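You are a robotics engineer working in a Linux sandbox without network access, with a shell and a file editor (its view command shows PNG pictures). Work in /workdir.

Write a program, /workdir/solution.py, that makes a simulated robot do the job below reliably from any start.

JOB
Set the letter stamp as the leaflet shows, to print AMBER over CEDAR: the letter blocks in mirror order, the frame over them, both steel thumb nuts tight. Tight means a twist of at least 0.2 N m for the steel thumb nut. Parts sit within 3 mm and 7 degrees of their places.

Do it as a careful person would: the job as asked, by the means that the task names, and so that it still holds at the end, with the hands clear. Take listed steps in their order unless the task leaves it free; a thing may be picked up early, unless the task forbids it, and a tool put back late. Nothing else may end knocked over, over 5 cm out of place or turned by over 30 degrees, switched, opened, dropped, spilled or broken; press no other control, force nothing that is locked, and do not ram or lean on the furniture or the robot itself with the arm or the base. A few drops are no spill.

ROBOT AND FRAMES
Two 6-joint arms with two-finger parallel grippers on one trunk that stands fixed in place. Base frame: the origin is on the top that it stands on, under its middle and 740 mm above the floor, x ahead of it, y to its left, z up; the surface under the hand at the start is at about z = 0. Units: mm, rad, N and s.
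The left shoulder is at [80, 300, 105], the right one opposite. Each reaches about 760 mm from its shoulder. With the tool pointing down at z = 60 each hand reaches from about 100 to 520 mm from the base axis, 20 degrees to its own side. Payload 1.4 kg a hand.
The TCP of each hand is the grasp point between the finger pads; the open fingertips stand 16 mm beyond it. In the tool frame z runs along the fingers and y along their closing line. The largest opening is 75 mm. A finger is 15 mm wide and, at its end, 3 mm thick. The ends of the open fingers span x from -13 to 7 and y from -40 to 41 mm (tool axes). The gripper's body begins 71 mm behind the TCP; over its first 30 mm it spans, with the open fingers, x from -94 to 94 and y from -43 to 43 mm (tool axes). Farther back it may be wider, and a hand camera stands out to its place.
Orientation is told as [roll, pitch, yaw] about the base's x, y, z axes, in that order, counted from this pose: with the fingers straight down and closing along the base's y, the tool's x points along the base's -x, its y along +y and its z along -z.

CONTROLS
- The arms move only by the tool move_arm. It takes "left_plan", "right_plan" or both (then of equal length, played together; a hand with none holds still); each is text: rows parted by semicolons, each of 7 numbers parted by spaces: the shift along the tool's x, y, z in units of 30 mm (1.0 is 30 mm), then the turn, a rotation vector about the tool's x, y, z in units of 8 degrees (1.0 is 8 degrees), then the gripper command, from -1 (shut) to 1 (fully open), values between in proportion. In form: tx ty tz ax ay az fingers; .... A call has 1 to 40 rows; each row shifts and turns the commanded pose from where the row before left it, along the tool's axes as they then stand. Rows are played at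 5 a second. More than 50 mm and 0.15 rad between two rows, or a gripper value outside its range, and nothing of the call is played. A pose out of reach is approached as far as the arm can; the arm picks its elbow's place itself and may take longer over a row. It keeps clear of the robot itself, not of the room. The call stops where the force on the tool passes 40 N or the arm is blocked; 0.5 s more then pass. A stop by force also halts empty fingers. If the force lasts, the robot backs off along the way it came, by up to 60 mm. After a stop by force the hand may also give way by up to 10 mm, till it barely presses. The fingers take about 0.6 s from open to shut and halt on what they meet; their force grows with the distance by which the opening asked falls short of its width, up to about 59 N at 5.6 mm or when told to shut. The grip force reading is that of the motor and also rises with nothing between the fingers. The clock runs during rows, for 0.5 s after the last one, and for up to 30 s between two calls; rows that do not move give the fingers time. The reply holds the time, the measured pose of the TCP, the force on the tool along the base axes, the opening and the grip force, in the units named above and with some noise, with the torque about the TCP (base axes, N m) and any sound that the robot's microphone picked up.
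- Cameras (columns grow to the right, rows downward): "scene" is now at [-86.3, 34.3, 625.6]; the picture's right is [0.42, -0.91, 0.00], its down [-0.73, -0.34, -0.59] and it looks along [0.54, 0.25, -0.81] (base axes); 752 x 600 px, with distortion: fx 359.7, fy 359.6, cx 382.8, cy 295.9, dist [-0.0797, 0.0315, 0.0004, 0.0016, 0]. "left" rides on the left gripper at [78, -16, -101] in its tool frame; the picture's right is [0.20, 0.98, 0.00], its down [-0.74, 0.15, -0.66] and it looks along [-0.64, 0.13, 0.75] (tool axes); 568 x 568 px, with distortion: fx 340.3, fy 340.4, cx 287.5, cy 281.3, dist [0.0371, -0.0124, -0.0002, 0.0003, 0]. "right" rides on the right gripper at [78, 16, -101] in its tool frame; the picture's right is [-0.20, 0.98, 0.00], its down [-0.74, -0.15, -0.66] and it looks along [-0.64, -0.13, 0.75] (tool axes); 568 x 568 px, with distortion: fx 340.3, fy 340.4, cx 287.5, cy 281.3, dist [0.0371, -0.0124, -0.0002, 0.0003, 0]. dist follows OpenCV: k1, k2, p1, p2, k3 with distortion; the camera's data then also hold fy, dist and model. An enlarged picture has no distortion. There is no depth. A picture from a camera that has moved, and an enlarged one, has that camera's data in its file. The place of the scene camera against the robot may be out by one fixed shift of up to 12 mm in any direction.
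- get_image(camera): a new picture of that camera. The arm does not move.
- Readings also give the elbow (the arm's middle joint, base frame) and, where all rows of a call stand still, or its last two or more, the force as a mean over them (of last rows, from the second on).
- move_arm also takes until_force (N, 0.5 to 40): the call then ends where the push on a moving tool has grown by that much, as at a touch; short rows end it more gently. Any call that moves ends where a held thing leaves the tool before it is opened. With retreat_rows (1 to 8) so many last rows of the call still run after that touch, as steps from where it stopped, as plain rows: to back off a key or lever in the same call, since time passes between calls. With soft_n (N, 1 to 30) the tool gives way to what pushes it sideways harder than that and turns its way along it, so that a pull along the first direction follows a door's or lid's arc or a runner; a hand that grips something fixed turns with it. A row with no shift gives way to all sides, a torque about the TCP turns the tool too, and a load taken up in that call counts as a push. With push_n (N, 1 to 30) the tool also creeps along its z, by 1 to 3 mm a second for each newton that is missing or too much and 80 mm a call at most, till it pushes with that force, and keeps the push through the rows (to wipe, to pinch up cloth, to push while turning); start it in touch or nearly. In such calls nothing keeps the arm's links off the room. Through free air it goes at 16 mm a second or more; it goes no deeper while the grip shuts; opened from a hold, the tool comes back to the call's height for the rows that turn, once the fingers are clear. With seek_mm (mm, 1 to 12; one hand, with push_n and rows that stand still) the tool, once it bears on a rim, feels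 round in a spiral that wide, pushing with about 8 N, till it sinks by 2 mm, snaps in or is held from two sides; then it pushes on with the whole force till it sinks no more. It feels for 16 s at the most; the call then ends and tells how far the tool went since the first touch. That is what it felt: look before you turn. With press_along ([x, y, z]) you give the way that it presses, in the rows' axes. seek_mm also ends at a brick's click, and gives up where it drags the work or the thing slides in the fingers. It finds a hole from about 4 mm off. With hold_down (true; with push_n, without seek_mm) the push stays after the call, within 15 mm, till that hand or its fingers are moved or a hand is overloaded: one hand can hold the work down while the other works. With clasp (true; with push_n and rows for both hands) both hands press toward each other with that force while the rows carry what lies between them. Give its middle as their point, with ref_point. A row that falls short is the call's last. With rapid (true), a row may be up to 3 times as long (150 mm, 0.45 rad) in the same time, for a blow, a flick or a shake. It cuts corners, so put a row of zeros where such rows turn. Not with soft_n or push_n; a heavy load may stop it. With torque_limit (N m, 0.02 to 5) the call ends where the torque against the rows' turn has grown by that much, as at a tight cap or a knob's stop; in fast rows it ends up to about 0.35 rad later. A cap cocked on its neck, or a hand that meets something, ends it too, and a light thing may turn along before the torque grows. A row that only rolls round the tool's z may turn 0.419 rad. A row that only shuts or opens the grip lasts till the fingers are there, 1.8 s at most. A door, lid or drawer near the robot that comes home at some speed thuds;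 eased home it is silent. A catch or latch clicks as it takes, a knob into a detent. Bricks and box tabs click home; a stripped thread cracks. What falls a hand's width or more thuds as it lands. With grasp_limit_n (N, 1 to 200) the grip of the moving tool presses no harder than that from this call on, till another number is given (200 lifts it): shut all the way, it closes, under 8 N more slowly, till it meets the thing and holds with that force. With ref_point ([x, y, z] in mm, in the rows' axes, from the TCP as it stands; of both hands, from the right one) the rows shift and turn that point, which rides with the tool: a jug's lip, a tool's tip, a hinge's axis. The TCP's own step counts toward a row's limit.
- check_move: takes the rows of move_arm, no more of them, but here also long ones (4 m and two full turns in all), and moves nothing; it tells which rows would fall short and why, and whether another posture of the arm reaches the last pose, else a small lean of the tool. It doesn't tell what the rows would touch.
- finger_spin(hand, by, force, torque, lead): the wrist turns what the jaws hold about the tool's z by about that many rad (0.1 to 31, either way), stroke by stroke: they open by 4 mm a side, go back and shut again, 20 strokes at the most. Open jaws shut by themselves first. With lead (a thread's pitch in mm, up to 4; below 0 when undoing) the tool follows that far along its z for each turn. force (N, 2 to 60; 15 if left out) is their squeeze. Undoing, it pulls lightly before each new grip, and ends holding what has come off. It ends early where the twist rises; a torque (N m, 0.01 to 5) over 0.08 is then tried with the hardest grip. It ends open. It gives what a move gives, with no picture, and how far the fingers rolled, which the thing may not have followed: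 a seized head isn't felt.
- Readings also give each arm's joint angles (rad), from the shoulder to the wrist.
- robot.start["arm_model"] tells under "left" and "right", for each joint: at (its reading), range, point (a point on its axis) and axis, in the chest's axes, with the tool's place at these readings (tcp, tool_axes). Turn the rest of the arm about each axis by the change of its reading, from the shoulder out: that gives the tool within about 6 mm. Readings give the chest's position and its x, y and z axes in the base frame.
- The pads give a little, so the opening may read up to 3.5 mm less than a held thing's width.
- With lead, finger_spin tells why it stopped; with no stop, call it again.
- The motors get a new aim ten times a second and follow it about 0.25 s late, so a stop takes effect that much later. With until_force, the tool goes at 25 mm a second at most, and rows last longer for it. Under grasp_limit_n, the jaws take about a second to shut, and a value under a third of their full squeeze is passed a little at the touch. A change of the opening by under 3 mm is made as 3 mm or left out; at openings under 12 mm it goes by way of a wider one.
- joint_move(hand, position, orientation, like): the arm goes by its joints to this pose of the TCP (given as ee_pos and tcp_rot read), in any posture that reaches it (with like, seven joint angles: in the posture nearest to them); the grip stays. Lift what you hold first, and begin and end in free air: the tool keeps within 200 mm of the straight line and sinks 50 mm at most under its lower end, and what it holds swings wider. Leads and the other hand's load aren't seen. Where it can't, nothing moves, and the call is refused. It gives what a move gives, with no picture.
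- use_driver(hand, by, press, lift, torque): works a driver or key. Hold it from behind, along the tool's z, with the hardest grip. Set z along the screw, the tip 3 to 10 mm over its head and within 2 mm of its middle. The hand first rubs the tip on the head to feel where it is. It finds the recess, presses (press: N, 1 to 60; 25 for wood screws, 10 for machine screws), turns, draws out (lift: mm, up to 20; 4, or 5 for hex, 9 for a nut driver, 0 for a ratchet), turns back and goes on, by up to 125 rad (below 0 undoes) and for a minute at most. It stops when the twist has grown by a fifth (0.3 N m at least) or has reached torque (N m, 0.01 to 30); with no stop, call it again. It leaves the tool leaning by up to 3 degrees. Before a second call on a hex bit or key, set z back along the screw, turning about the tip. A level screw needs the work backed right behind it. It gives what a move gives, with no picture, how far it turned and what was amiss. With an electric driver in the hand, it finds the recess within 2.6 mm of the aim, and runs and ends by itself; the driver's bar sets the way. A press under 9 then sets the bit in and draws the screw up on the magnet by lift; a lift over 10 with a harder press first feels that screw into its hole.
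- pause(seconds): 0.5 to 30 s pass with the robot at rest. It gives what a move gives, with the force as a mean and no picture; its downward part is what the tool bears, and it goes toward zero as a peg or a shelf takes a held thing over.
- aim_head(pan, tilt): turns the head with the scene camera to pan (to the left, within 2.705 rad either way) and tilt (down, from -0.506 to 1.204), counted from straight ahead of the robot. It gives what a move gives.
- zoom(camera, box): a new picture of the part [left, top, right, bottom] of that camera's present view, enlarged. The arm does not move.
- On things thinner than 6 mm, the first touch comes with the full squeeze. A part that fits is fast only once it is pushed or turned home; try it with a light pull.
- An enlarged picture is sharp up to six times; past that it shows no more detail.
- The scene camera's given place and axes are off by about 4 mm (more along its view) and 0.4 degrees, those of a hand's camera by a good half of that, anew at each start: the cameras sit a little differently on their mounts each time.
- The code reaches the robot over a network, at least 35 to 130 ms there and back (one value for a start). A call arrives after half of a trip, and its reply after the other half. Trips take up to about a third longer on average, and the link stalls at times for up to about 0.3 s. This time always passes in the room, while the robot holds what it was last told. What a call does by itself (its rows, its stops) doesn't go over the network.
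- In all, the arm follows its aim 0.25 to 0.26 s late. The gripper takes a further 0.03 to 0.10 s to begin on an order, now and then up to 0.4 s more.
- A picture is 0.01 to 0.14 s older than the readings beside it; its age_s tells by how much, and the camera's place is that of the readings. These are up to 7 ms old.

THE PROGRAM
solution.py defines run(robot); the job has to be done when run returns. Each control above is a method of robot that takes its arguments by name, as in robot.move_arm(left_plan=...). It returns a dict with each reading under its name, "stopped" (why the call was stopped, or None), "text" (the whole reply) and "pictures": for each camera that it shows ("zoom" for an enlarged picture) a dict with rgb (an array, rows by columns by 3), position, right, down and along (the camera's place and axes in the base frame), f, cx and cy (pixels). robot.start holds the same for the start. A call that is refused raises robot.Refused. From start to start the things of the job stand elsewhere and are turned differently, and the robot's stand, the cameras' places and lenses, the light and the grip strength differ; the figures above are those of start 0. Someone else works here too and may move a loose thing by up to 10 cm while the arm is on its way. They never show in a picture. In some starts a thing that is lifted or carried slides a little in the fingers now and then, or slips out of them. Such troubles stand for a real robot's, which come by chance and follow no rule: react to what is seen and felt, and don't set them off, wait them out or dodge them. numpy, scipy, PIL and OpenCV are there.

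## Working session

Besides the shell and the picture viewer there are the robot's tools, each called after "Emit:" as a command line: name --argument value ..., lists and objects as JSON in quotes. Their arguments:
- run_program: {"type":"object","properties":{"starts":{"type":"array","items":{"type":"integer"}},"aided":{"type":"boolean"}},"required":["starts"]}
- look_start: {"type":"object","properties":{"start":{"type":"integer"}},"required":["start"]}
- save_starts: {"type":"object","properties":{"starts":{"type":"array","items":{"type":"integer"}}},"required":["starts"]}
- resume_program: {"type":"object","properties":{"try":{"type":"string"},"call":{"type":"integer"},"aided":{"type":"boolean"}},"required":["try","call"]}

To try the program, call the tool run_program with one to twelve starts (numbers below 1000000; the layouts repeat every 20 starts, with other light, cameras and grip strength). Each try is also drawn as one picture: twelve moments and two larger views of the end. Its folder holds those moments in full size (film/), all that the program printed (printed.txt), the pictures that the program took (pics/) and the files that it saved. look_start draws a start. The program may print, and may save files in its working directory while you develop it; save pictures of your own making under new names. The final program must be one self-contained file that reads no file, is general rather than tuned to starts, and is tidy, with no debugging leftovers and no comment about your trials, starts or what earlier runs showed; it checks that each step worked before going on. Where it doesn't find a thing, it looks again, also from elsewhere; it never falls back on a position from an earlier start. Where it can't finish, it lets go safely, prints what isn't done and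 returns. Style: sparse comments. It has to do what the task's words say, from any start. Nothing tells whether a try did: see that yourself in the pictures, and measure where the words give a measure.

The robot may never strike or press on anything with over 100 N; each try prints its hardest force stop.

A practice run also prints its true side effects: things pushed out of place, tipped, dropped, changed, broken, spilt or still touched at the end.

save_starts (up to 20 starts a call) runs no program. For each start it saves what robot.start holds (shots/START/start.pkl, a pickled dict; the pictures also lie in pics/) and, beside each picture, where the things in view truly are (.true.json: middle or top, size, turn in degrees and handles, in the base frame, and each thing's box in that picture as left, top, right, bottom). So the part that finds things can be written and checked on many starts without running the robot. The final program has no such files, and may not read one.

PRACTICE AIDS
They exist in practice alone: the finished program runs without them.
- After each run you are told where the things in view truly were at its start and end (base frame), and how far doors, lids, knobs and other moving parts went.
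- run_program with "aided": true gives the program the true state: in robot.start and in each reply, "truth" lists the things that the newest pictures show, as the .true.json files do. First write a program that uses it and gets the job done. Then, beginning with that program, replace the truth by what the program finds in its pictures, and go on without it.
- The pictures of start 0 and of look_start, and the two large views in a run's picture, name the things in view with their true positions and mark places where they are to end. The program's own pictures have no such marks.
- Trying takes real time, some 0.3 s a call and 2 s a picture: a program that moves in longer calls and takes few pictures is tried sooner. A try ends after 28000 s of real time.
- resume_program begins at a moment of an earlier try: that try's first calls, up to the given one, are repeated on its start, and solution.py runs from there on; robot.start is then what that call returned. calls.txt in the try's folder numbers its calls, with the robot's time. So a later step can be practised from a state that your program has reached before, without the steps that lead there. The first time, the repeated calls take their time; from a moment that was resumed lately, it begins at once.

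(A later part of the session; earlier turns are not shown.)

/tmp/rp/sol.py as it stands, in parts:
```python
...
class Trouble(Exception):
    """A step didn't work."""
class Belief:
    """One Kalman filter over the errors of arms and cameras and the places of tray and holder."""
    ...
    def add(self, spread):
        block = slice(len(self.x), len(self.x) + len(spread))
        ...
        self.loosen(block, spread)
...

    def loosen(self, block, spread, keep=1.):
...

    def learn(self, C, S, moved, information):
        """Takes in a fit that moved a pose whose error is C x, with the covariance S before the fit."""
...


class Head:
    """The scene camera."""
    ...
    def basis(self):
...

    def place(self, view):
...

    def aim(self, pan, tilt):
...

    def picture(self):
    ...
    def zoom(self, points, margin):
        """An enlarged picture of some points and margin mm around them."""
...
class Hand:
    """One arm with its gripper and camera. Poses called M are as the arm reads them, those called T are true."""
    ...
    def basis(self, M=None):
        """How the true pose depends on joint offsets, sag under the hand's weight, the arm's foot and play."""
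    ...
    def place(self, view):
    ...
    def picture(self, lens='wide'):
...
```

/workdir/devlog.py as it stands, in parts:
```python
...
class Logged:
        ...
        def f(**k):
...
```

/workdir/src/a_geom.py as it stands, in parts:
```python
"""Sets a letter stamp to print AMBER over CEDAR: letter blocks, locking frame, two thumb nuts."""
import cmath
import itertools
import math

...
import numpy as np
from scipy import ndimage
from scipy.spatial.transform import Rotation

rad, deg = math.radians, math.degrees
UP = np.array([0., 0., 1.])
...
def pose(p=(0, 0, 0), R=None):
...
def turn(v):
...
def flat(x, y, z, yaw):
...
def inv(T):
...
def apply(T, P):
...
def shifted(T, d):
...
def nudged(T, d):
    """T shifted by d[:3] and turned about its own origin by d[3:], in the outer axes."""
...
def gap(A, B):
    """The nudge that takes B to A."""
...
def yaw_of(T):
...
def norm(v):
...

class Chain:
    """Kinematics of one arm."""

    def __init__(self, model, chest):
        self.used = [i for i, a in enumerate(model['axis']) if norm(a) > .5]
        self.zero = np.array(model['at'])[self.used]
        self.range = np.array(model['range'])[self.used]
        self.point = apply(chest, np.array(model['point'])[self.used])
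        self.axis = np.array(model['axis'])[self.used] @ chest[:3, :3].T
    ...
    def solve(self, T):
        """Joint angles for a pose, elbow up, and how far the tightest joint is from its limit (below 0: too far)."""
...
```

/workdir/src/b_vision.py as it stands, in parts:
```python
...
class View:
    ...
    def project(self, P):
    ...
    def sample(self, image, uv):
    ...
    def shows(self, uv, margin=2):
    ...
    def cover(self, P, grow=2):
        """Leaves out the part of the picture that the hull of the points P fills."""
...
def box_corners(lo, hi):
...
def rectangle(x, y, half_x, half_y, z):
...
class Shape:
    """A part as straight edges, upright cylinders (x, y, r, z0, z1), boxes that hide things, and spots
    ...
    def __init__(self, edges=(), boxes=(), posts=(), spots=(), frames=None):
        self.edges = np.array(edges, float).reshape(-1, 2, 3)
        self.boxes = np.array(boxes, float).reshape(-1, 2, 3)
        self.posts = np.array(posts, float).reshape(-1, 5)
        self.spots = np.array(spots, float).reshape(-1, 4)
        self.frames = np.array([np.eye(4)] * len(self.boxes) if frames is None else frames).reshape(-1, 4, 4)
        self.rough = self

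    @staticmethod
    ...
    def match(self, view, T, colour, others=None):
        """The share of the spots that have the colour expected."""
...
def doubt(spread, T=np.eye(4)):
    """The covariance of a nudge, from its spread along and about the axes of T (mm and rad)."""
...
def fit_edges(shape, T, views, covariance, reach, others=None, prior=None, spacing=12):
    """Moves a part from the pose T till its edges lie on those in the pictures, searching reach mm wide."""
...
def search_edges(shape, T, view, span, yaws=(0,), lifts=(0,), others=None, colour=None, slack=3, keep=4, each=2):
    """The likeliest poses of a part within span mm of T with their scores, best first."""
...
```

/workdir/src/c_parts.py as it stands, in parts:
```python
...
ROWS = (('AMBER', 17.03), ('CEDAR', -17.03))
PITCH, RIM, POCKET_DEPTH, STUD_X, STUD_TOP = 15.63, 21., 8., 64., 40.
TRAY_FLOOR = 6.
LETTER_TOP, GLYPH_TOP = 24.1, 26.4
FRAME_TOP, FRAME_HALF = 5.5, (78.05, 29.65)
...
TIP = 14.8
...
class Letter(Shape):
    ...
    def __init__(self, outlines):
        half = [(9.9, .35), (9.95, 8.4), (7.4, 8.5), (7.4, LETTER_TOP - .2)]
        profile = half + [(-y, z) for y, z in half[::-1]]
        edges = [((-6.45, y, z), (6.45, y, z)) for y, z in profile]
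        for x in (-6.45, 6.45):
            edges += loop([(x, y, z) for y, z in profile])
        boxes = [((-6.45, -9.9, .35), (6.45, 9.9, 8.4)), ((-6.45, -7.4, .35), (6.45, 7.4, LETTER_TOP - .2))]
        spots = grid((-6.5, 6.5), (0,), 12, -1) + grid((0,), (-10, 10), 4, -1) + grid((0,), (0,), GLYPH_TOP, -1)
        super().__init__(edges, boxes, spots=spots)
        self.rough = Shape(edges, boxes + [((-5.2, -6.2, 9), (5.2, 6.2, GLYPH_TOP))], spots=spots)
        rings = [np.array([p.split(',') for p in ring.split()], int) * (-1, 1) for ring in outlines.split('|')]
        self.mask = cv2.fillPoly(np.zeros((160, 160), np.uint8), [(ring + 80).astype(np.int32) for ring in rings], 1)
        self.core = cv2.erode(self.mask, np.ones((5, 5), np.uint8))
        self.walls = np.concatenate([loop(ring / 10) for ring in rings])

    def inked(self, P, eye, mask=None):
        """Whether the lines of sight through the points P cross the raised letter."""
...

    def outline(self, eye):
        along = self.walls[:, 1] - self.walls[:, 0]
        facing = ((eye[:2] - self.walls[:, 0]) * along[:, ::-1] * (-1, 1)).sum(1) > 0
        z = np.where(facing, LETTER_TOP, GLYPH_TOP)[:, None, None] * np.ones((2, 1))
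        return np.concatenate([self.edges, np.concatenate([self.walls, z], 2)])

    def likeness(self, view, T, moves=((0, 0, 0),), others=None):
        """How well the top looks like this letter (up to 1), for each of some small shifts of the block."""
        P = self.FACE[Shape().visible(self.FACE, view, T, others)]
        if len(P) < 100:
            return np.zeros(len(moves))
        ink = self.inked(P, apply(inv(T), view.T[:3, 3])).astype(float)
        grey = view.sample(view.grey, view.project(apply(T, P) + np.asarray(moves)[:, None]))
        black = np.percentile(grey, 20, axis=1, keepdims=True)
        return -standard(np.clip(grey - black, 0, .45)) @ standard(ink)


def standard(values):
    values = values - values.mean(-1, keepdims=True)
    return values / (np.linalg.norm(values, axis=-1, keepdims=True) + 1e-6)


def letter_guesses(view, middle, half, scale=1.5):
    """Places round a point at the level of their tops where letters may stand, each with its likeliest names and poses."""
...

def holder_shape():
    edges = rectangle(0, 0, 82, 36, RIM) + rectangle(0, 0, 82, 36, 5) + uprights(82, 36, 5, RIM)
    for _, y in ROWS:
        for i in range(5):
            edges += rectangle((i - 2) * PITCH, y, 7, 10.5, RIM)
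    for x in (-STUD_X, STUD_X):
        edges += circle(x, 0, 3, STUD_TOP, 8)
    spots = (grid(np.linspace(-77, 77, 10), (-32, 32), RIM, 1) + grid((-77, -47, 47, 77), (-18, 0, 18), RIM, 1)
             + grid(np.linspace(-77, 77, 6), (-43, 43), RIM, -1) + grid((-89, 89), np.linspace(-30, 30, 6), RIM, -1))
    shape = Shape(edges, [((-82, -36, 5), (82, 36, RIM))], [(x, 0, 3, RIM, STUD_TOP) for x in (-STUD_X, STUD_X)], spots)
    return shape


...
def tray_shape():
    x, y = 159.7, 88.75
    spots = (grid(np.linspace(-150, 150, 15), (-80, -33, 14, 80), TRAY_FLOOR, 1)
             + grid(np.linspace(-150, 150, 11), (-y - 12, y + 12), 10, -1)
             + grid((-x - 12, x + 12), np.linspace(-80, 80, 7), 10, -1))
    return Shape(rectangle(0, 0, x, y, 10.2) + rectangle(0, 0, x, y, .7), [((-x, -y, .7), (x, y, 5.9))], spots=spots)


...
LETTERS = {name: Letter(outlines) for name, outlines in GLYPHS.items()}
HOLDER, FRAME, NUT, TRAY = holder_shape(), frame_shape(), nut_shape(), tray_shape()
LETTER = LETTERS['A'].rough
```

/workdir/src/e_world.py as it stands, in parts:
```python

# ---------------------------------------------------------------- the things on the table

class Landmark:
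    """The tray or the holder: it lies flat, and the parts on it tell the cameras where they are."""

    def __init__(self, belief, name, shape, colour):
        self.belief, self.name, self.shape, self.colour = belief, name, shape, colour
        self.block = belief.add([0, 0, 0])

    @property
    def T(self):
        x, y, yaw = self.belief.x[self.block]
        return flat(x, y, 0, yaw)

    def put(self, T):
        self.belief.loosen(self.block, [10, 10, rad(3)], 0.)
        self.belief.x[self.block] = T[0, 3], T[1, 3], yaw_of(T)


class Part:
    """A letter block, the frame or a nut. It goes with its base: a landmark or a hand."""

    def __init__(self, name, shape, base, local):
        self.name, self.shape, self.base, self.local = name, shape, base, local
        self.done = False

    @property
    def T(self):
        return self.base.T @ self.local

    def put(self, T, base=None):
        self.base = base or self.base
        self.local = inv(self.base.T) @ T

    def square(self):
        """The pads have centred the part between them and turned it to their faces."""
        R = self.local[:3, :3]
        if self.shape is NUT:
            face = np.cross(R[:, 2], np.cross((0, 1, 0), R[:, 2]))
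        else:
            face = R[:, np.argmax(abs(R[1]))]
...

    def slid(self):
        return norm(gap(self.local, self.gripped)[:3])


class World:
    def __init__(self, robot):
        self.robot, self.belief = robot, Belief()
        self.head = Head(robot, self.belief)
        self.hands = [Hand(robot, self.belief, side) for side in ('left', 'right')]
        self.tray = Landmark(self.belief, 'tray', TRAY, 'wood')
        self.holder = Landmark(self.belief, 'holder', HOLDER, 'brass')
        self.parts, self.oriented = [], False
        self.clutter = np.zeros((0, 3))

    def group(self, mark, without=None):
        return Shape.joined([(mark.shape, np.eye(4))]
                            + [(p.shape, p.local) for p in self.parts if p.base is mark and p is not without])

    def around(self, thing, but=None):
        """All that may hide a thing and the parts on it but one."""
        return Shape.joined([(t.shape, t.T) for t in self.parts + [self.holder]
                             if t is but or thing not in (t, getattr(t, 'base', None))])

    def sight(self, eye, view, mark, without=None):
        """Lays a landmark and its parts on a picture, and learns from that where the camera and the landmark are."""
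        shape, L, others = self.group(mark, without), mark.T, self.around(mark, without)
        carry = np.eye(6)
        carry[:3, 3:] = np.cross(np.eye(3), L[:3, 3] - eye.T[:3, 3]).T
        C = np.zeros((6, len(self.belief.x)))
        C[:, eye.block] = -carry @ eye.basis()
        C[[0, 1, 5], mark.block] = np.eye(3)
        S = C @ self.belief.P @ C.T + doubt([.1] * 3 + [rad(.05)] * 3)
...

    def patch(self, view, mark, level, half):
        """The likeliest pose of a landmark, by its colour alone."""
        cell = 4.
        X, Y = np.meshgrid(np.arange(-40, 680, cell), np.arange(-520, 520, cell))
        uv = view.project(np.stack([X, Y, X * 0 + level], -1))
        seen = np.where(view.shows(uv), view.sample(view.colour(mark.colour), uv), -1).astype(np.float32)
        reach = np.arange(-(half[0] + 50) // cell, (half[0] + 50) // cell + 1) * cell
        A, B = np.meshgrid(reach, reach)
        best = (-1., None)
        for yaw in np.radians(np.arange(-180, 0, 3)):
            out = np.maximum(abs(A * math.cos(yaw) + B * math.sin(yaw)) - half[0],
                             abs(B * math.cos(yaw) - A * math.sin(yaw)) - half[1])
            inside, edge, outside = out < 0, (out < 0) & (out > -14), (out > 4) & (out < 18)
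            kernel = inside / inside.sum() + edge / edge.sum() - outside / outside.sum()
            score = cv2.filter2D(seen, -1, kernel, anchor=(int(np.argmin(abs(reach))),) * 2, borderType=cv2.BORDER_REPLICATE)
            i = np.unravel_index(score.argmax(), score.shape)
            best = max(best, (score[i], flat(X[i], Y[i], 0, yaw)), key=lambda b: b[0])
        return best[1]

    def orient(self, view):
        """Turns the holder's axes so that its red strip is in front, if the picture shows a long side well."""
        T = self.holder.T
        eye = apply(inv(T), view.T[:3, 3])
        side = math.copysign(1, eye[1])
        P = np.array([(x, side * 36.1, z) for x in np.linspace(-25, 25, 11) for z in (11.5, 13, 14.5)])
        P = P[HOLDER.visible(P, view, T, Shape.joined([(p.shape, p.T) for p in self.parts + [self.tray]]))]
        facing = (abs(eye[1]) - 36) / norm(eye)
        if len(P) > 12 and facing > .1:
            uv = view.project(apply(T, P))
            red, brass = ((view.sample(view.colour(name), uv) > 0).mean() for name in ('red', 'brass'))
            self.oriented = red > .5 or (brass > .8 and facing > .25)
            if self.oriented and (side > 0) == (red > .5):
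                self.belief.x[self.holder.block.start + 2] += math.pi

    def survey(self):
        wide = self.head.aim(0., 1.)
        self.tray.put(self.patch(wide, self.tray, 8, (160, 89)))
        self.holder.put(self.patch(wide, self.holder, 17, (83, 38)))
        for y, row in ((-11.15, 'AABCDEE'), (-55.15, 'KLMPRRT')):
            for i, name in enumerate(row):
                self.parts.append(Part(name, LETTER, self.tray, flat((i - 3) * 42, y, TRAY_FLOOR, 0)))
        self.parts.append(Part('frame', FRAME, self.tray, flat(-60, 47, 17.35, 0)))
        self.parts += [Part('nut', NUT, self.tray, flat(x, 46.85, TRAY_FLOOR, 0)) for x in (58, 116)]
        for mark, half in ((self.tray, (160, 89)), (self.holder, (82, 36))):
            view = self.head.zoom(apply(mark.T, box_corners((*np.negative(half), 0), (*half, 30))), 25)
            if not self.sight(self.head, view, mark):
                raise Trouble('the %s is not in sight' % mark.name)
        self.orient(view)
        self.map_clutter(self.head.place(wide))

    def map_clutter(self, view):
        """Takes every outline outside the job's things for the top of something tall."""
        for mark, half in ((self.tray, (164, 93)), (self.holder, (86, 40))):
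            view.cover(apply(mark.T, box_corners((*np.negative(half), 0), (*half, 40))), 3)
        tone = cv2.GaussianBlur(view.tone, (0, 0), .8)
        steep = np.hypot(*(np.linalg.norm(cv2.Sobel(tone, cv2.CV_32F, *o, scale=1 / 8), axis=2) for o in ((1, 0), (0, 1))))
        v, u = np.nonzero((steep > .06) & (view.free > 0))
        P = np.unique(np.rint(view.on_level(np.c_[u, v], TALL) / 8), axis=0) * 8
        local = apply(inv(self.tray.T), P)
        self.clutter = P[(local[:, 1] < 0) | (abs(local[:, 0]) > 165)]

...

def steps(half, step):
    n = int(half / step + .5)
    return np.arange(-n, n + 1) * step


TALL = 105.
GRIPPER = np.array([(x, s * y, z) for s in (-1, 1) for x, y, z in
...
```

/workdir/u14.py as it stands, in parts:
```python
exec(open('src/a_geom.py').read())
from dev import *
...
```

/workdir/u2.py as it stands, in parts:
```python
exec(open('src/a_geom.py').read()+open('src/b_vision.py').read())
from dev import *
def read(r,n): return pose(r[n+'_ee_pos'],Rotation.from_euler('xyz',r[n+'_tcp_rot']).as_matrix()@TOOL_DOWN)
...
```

```bash
cd /workdir && rm -rf src_v2 && cp -r src src_v2 && python - <<'EOF'
s=open('src/c_parts.py').read()
s=s.replace("""PITCH, RIM, POCKET_DEPTH, STUD_X, STUD_TOP = 15.63, 21., 8., 64., 40.
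TRAY_FLOOR = 6.
""","""PITCH, RIM, POCKET_DEPTH, STUD_X, STUD_TOP = 15.63, 21., 9., 64., 40.
HOLDER_HALF, TRAY_HALF, TRAY_FLOOR, RAILS = (82., 36.), (159.7, 88.75), 6.2, 18.2
""")
s=s.replace("""    shape = Shape(edges, [((-82, -36, 5), (82, 36, RIM))], [(x, 0, 3, RIM, STUD_TOP) for x in (-STUD_X, STUD_X)], spots)
    return shape
""","""    return Shape(edges, [((-82, -36, 5), (82, 36, RIM))], [(x, 0, 3, RIM, STUD_TOP) for x in (-STUD_X, STUD_X)], spots)
""")
s=s.replace("x, y = 159.7, 88.75","x, y = TRAY_HALF")
s=s.replace("rectangle(0, 0, x, y, 10.2) + rectangle(0, 0, x, y, .7), [((-x, -y, .7), (x, y, 5.9))]","rectangle(0, 0, x, y, 11) + rectangle(0, 0, x, y, 1.4), [((-x, -y, 1.4), (x, y, 6))]")
s=s.replace("def holder_shape():",'''def outline_guesses(shape, view, middle, half, yaws, count):
    """The likeliest poses of a part with a flat top round a point at the level of that top."""
    lid = Shape(shape.edges[(shape.edges[..., 2] == shape.top).all(1)])
    plan = view.plan(middle, half + abs(lid.edges).max(), 1.5)
    found = search_edges(lid, pose(middle - shape.top * UP), plan, half, yaws, slack=2, keep=count, each=count)
    return [flat(*T[:3, 3], yaw_of(T)) for _, T in found]


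def holder_shape():''')
s=s.replace("LETTER = LETTERS['A'].rough","""SHAPES = dict(LETTERS, frame=FRAME, nut=NUT)
SEATS = ([(name, flat((i - 2) * PITCH, y, RIM - POCKET_DEPTH, 0)) for word, y in ROWS for i, name in enumerate(word[::-1])]
         + [('frame', flat(0, 0, RIM, 0))] + [('nut', flat(x, 0, RIM + FRAME_TOP, 0)) for x in (-STUD_X, STUD_X)])""")
s=s.replace("        super().__init__(edges, boxes, spots=spots)\n","        super().__init__(edges, boxes, spots=spots)\n        self.top = GLYPH_TOP\n")
open('src/c_parts.py','w').write(s)

s=open('src/b_vision.py').read()
s=s.replace("        self.rough = self\n","        self.rough, self.top = self, self.edges[..., 2].max(initial=0)\n")
s=s.replace('''    def outline(self, eye):
        edges = [self.edges]''','''    def distance(self, P):
        """How near the points P come to the boxes."""
        P = P @ self.frames[:, :3, :3].transpose(0, 2, 1) + self.frames[:, None, :3, 3]
        return np.linalg.norm(P - np.clip(P, self.boxes[:, :1], self.boxes[:, 1:]), axis=2).min(initial=99)

    def outline(self, eye):
        edges = [self.edges]''')
open('src/b_vision.py','w').write(s)

s=open('src/a_geom.py').read()
s=s.replace("import cmath\n","import cmath\nimport collections\n").replace("from scipy import ndimage\n","")
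s=s.replace('''class Chain:''','''def steps(half, step):
    n = int(half / step + .5)
    return np.arange(-n, n + 1) * step


class Chain:''')
open('src/a_geom.py','w').write(s)

old=open('src/e_world.py').read()
def part(a,b): return old[old.index(a):old.index(b)]
new='''

# ---------------------------------------------------------------- the things on the table

class Landmark:
    """The tray or the holder: it lies flat, and the parts on it tell the cameras where they are."""

    def __init__(self, belief, name, shape, half, colour):
        self.belief, self.name, self.shape, self.half, self.colour = belief, name, shape, half, colour
        self.block, self.known = belief.add([0, 0, 0]), False

    @property
    def T(self):
        x, y, yaw = self.belief.x[self.block]
        return flat(x, y, 0, yaw)

    def put(self, T, spread=10.):
        self.belief.loosen(self.block, [spread, spread, rad(.3 * spread)], 0.)
        self.belief.x[self.block] = T[0, 3], T[1, 3], yaw_of(T)

    def corners(self, height, margin=0.):
        x, y = np.add(self.half, margin)
        return apply(self.T, box_corners((-x, -y, 0), (x, y, height)))

    def outside(self, point):
        """How far a point lies beyond its outline."""
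        return max(abs(apply(inv(self.T), point)[:2]) - self.half)


class Part:
    """A letter block, the frame or a nut. It goes with its base: a landmark or a hand."""

    def __init__(self, name, T, base, seat=None):
        self.name, self.shape, self.seat = name, SHAPES[name], seat
        self.label = 'letter ' + name if name in LETTERS else name
        self.base, self.local = base, inv(base.T) @ T
        self.home = self.gripped = None

    @property
    def T(self):
        return self.base.T @ self.local

'''+part('    def put(self, T, base=None):','    def slid(self):')+'''    def slid(self):
        d = gap(self.local, self.gripped)
        return norm(d[:3]) + 10 * norm(d[3:])


class World:
    def __init__(self, robot):
        self.robot, self.belief = robot, Belief()
        self.head = Head(robot, self.belief)
        self.hands = [Hand(robot, self.belief, side) for side in ('left', 'right')]
        self.tray = Landmark(self.belief, 'tray', TRAY, TRAY_HALF, 'wood')
        self.holder = Landmark(self.belief, 'holder', HOLDER, HOLDER_HALF, 'brass')
        self.parts, self.oriented = [], False
        self.clutter = np.zeros((0, 3))

    def loose(self, name):
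        return [p for p in self.parts if p.name == name and p.seat is None]

    def seated(self, seat):
        return next((p for p in self.parts if p.seat == seat), None)

    def held(self):
        return next((p for p in self.parts if p.base in self.hands), None)

    def missing(self):
        return collections.Counter(name for name, _ in SEATS) - collections.Counter(p.name for p in self.parts)

'''+part('    def group(self, mark','    def sight(self')+'''    # following what is known

    def sight(self, eye, view, mark, without=None):
        """Lays a landmark and its parts on a picture, and learns from that where the camera and the landmark are."""
        shape, L, others = self.group(mark, without), mark.T, self.around(mark, without)
        carry = np.eye(6)
        carry[:3, 3:] = np.cross(np.eye(3), L[:3, 3] - eye.T[:3, 3]).T
        C = np.zeros((6, len(self.belief.x)))
        C[:, eye.block] = -carry @ eye.basis()
        C[[0, 1, 5], mark.block] = np.eye(3)

        def covariance():
            return C @ self.belief.P @ C.T + doubt([.1] * 3 + [rad(.05)] * 3)

        def search():
            lean = 1.5 * max(spread[3:5])
            for tilt in ((0, 0), (lean, 0), (-lean, 0), (0, lean), (0, -lean))[:5 if lean > rad(1.5) else 1]:
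                found = search_edges(shape, nudged(L, np.r_[0, 0, 0, tilt, 0]), view, 12 + 3 * max(spread[:2]),
                                     steps(2 * spread[5], rad(3)),
                                     steps(1.5 * spread[2], view.local(L[:3, 3])[2] / 25), others, mark.colour)
                yield from (U for _, U in found)

        def fitted(U, S):
            fit = fit_edges(shape, U, [view], S, 4.5, others, L)
            for _ in range(4 if fit.support < .9 else 0):
                again = fit_edges(shape, fit.T, [view], S, 6, others, L)
                if again.support < fit.support + .01:
                    break
                fit = again
            return fit

        spread = np.sqrt(np.diag(covariance()))
        eye.place(view)
        fit = fitted(L, covariance()) if max(spread[:3]) < 2.5 else None
        if not fit or fit.support < .76 or fit.count < 25:
            bar = max(.7, fit.support + .08) if fit else .7
            for U in search():
                other = fitted(U, covariance() + doubt((3, 3, 0, 0, 0, .02)))
                if other.count > 25 and other.support > bar and shape.match(view, other.T, mark.colour, others) > .62:
                    fit, bar = other, other.support
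                if bar > .85:
                    break
        if not fit or fit.support < .64 or fit.count < 25:
            return None
        moved = gap(fit.T, L)
        if moved @ np.linalg.solve(covariance(), moved) > 40:
            self.belief.loosen(mark.block, abs(moved[[0, 1, 5]]) + (.5, .5, .003))
        self.belief.learn(C, covariance(), moved, fit.information)
        eye.place(view)
        return fit

    def refit(self, part, view, starts, covariance, prior=None):
        """The best fit of one part by itself, from some poses."""
        scale, others = view.f[0] / view.local(starts[0][:3, 3])[2], self.around(part)
        reach, spacing = (1.3, 1.6) if part.name in LETTERS else (3., 2.5)
        return max((fit_edges(part.shape, T, [view], covariance, reach, others, prior, max(5., spacing * scale))
                    for T in starts), key=lambda fit: fit.support * min(1., fit.count / 15))

    def in_hand(self, part, view):
        """Measures how a held part sits between the fingers; it may have slid along the pads."""
        tool, step = part.base.T, 1.5 if part.name in LETTERS else 3.
        fit = self.refit(part, view, [part.T], doubt((.4, .15, .4, .004, .012, .004), tool))
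        if fit.support < .82:
            pads = pose((0, 0, TIP - 5))
            starts = [tool @ pads @ pose((x, 0, z), turn((0, angle, 0))) @ inv(pads) @ part.local for x, z, angle in
                      itertools.product(steps(7, step), (0,) if part.name in LETTERS else steps(4, 4), steps(.2, .1))]
            other = self.refit(part, view, starts, doubt((1.5, .2, 1.5, .004, .04, .004), tool))
            for _ in range(3):
                other = self.refit(part, view, [other.T], doubt((3, .2, 3, .004, .1, .004), tool), part.T)
            if other.support > fit.support + .1:
                fit = other
        if fit.support < .55:
            raise Trouble('the %s is not seen in the hand' % part.label)
        part.put(fit.T)
        return fit

    def check_seat(self, seat, view):
        """Looks whether its part sits in a seat of the holder, and notes what it finds."""
        name, local = SEATS[seat]
        self.parts = [p for p in self.parts if p.seat != seat]
        T = self.holder.T @ local
        part = Part(name, T, self.holder, seat)
        if name == 'nut':
            fit = self.refit(part, view, [shifted(T, z * UP) for z in (0, 2.5, 5, 7)], doubt((.2, .2, 2, .01, .01, 1e-4)))
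            good = -1.5 < gap(fit.T, T)[2] < 9
            part.put(shifted(T, gap(fit.T, T)[2] * UP))
        else:
            fit = self.refit(part, view, [T], doubt((.4, .4, 1, .01, .01, .02 if name in LETTERS else .005), T))
            good = abs(apply(fit.T, part.shape.edges) - apply(T, part.shape.edges)).max() < 2
            good = good and (name not in LETTERS or part.shape.likeness(view, fit.T) > .5)
        if good and fit.support > .7 and fit.count > 12:
            self.parts.append(part)
        return fit

    # finding things

    def rests(self, name, T, eye):
        """The poses in which a part looks as at T and has something under it."""
        ray = eye - apply(T, (0, 0, SHAPES[name].top))
        on_holder, on_tray = (RIM - POCKET_DEPTH, RIM, RIM + FRAME_TOP, 33., 39.), (TRAY_FLOOR,)
        raised = (RAILS, TRAY_FLOOR + GLYPH_TOP) if name == 'frame' else ()
        for z in (0., *on_holder, *on_tray, *raised):
            U = shifted(T, ray * (z - T[2, 3]) / ray[2])
            holder, tray = (mark.outside(U[:3, 3]) for mark in (self.holder, self.tray))
            if z in (on_holder if holder < 0 else on_tray + raised if tray < 0 else (0., *raised)):
                yield U

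    def identify(self, guesses, view, part=None):
        """The name and pose that fit best among some guesses for one part, if any fits well."""
        best = (0., None)
        for rank, (name, T) in enumerate(guesses):
            probe = part or Part(name, T, self.tray)
            probe.shape, starts = SHAPES[name], list(self.rests(name, T, view.T[:3, 3]))
            spread = {'frame': (3, 3, 3, .04, .03, .04), 'nut': (2, 2, .05, 1e-4, 1e-4, 1e-4)}
            covariance = doubt(spread.get(name, (1, 1, .05, 1e-4, 1e-4, .12)), T)
            if not starts:
                continue
            fit = self.refit(probe, view, [self.refit(probe, view, starts, covariance).T], covariance)
            likeness = SHAPES[name].likeness(view, fit.T) if name in LETTERS else 1.
            if fit.support > .74 and fit.count > (50 if name == 'frame' else 20) and likeness > .55:
                best = max(best, (likeness + fit.support / 2, (name, fit.T)), key=lambda b: b[0])
            elif fit.support < .55 and name in LETTERS and rank == 0:
                break
        return best[1]

    def gather(self, view, middle, half):
        """Adds the loose parts that a picture shows within half mm of a place."""
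        def at(z):
            return np.r_[middle[:2], z]

        places = []
        if 'frame' in self.missing():
            places.append([('frame', T) for T in outline_guesses(FRAME, view, at(22), half, steps(1.57, .05), 3)])
        if 'nut' in self.missing():
            places += [[('nut', T)] for T in outline_guesses(NUT, view, at(20), half, (0,), 6)]
        for guesses in places + letter_guesses(view, at(30), half):
            found = None if self.taken(*guesses[0], 5) else self.identify(guesses, view)
            if found and not self.taken(*found, 9):
                nearest = min((self.tray, self.holder), key=lambda mark: mark.outside(found[1][:3, 3]))
                self.parts.append(Part(*found, nearest))

    def taken(self, name, T, within):
        return any(norm(gap(p.T, T)[:2]) < within and (p.name == 'frame') == (name == 'frame') for p in self.parts)

    def find(self, part, view):
        """Measures a loose part anew from close by, and reads it again if it is a letter."""
        places = [[(part.name, part.T)]]
        if part.name in LETTERS:
            places = letter_guesses(view, apply(part.T, (0, 0, GLYPH_TOP)), 6, 2.)[:2] + places
        for guesses in places:
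            found = self.identify(guesses, view, part)
            part.shape = SHAPES[part.name]
            if found and found[0] == part.name:
                return part.put(found[1])
            if found:
                break
        raise Trouble('the %s is not where it was' % part.label)

'''+part('    def patch(self','    def orient(self').replace("def patch(self, view, mark, level, half):","def patch(self, view, mark):").replace("        cell = 4.\n","        cell, half, level = 4., mark.half, mark.shape.top / 2\n")+'''    def locate(self, mark, wide):
        """Finds a landmark with the scene camera, near where it was or else anywhere; gives an enlarged picture."""
        before, anywhere = mark.T, self.patch(wide, mark)
        if mark.known and abs(gap(anywhere, before)[5]) > math.pi / 2:
            anywhere = anywhere @ flat(0, 0, 0, math.pi)
        for T, spread in ((before, 5), (anywhere, 10), (before, 35)) if mark.known else ((anywhere, 10), (anywhere, 30)):
            mark.put(T, spread)
            view = self.head.zoom(mark.corners(30), 2.5 * spread)
            if self.sight(self.head, view, mark):
                self.oriented &= mark is self.tray or norm(gap(mark.T, before)[:2]) < 5
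                mark.known = True
                return view
        mark.put(before)
        raise Trouble('the %s is not in sight' % mark.name)

'''+part('    def orient(self','    def survey(self')+'''    def check_seats(self, view):
        for seat in range(len(SEATS)):
            self.check_seat(seat, view)

    def tiles(self):
        """Places to look at: the tray and the holder first, then the table round them."""
        first = list(apply(self.tray.T, [(-80, 0, 20), (80, 0, 20)])) + [apply(self.holder.T, (0, 0, 20))]
        rest = [np.array([x, y, 20.]) for x in range(130, 600, 150) for y in range(-375, 400, 150)]
        return first + sorted(rest, key=lambda p: min(self.tray.outside(p), self.holder.outside(p)))

    def survey(self, pan, tilt):
        """Finds everything anew with the scene camera."""
        wide = self.head.aim(pan, tilt)
        self.parts = [p for p in self.parts if p.seat is not None or p is self.held()]
        self.locate(self.tray, wide)
        view = self.locate(self.holder, wide)
        if not self.oriented:
            self.orient(view)
        self.check_seats(view)
        for i, middle in enumerate(self.tiles()):
            if (self.missing() or i < 2) and wide.shows(wide.project(middle), 30):
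                self.gather(self.head.zoom(middle[None], 120), middle, 95)
        self.map_clutter(self.head.place(wide))

'''+part('    def map_clutter','def steps(half').replace('''        for mark, half in ((self.tray, (164, 93)), (self.holder, (86, 40))):
            view.cover(apply(mark.T, box_corners((*np.negative(half), 0), (*half, 40))), 3)
''','''        for mark in (self.tray, self.holder):
            view.cover(mark.corners(45, 4), 3)
        for part in self.parts:
            view.cover(apply(part.T, part.shape.edges.reshape(-1, 3)), 6)
''')+old[old.index('TALL = 105.'):]
open('src/e_world.py','w').write(new)

s=open('src/c_parts.py').read()
a=s.index("    def likeness(self"); b=s.index("def standard(")
s=s[:a]+'''    def likeness(self, view, T):
        """How well the top looks like this letter, up to 1."""
        P = self.FACE[view.shows(view.project(apply(T, self.FACE)), 4)]
        if len(P) < 100:
            return 0.
        grey = view.sample(view.grey, view.project(apply(T, P)))
        light = np.clip(grey - np.percentile(grey, 20), 0, .45)
        return float(-standard(light) @ standard(self.inked(P, apply(inv(T), view.T[:3, 3])) * 1.))


'''+s[b:]
s=s.replace('''    values = values - values.mean(-1, keepdims=True)
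    return values / (np.linalg.norm(values, axis=-1, keepdims=True) + 1e-6)''','''    values = values - values.mean()
    return values / (norm(values) + 1e-6)''')
open('src/c_parts.py','w').write(s)
EOF
python -c "import ast;ast.parse(open('/workdir/src/e_world.py').read())"
```

```text
(no output)
```

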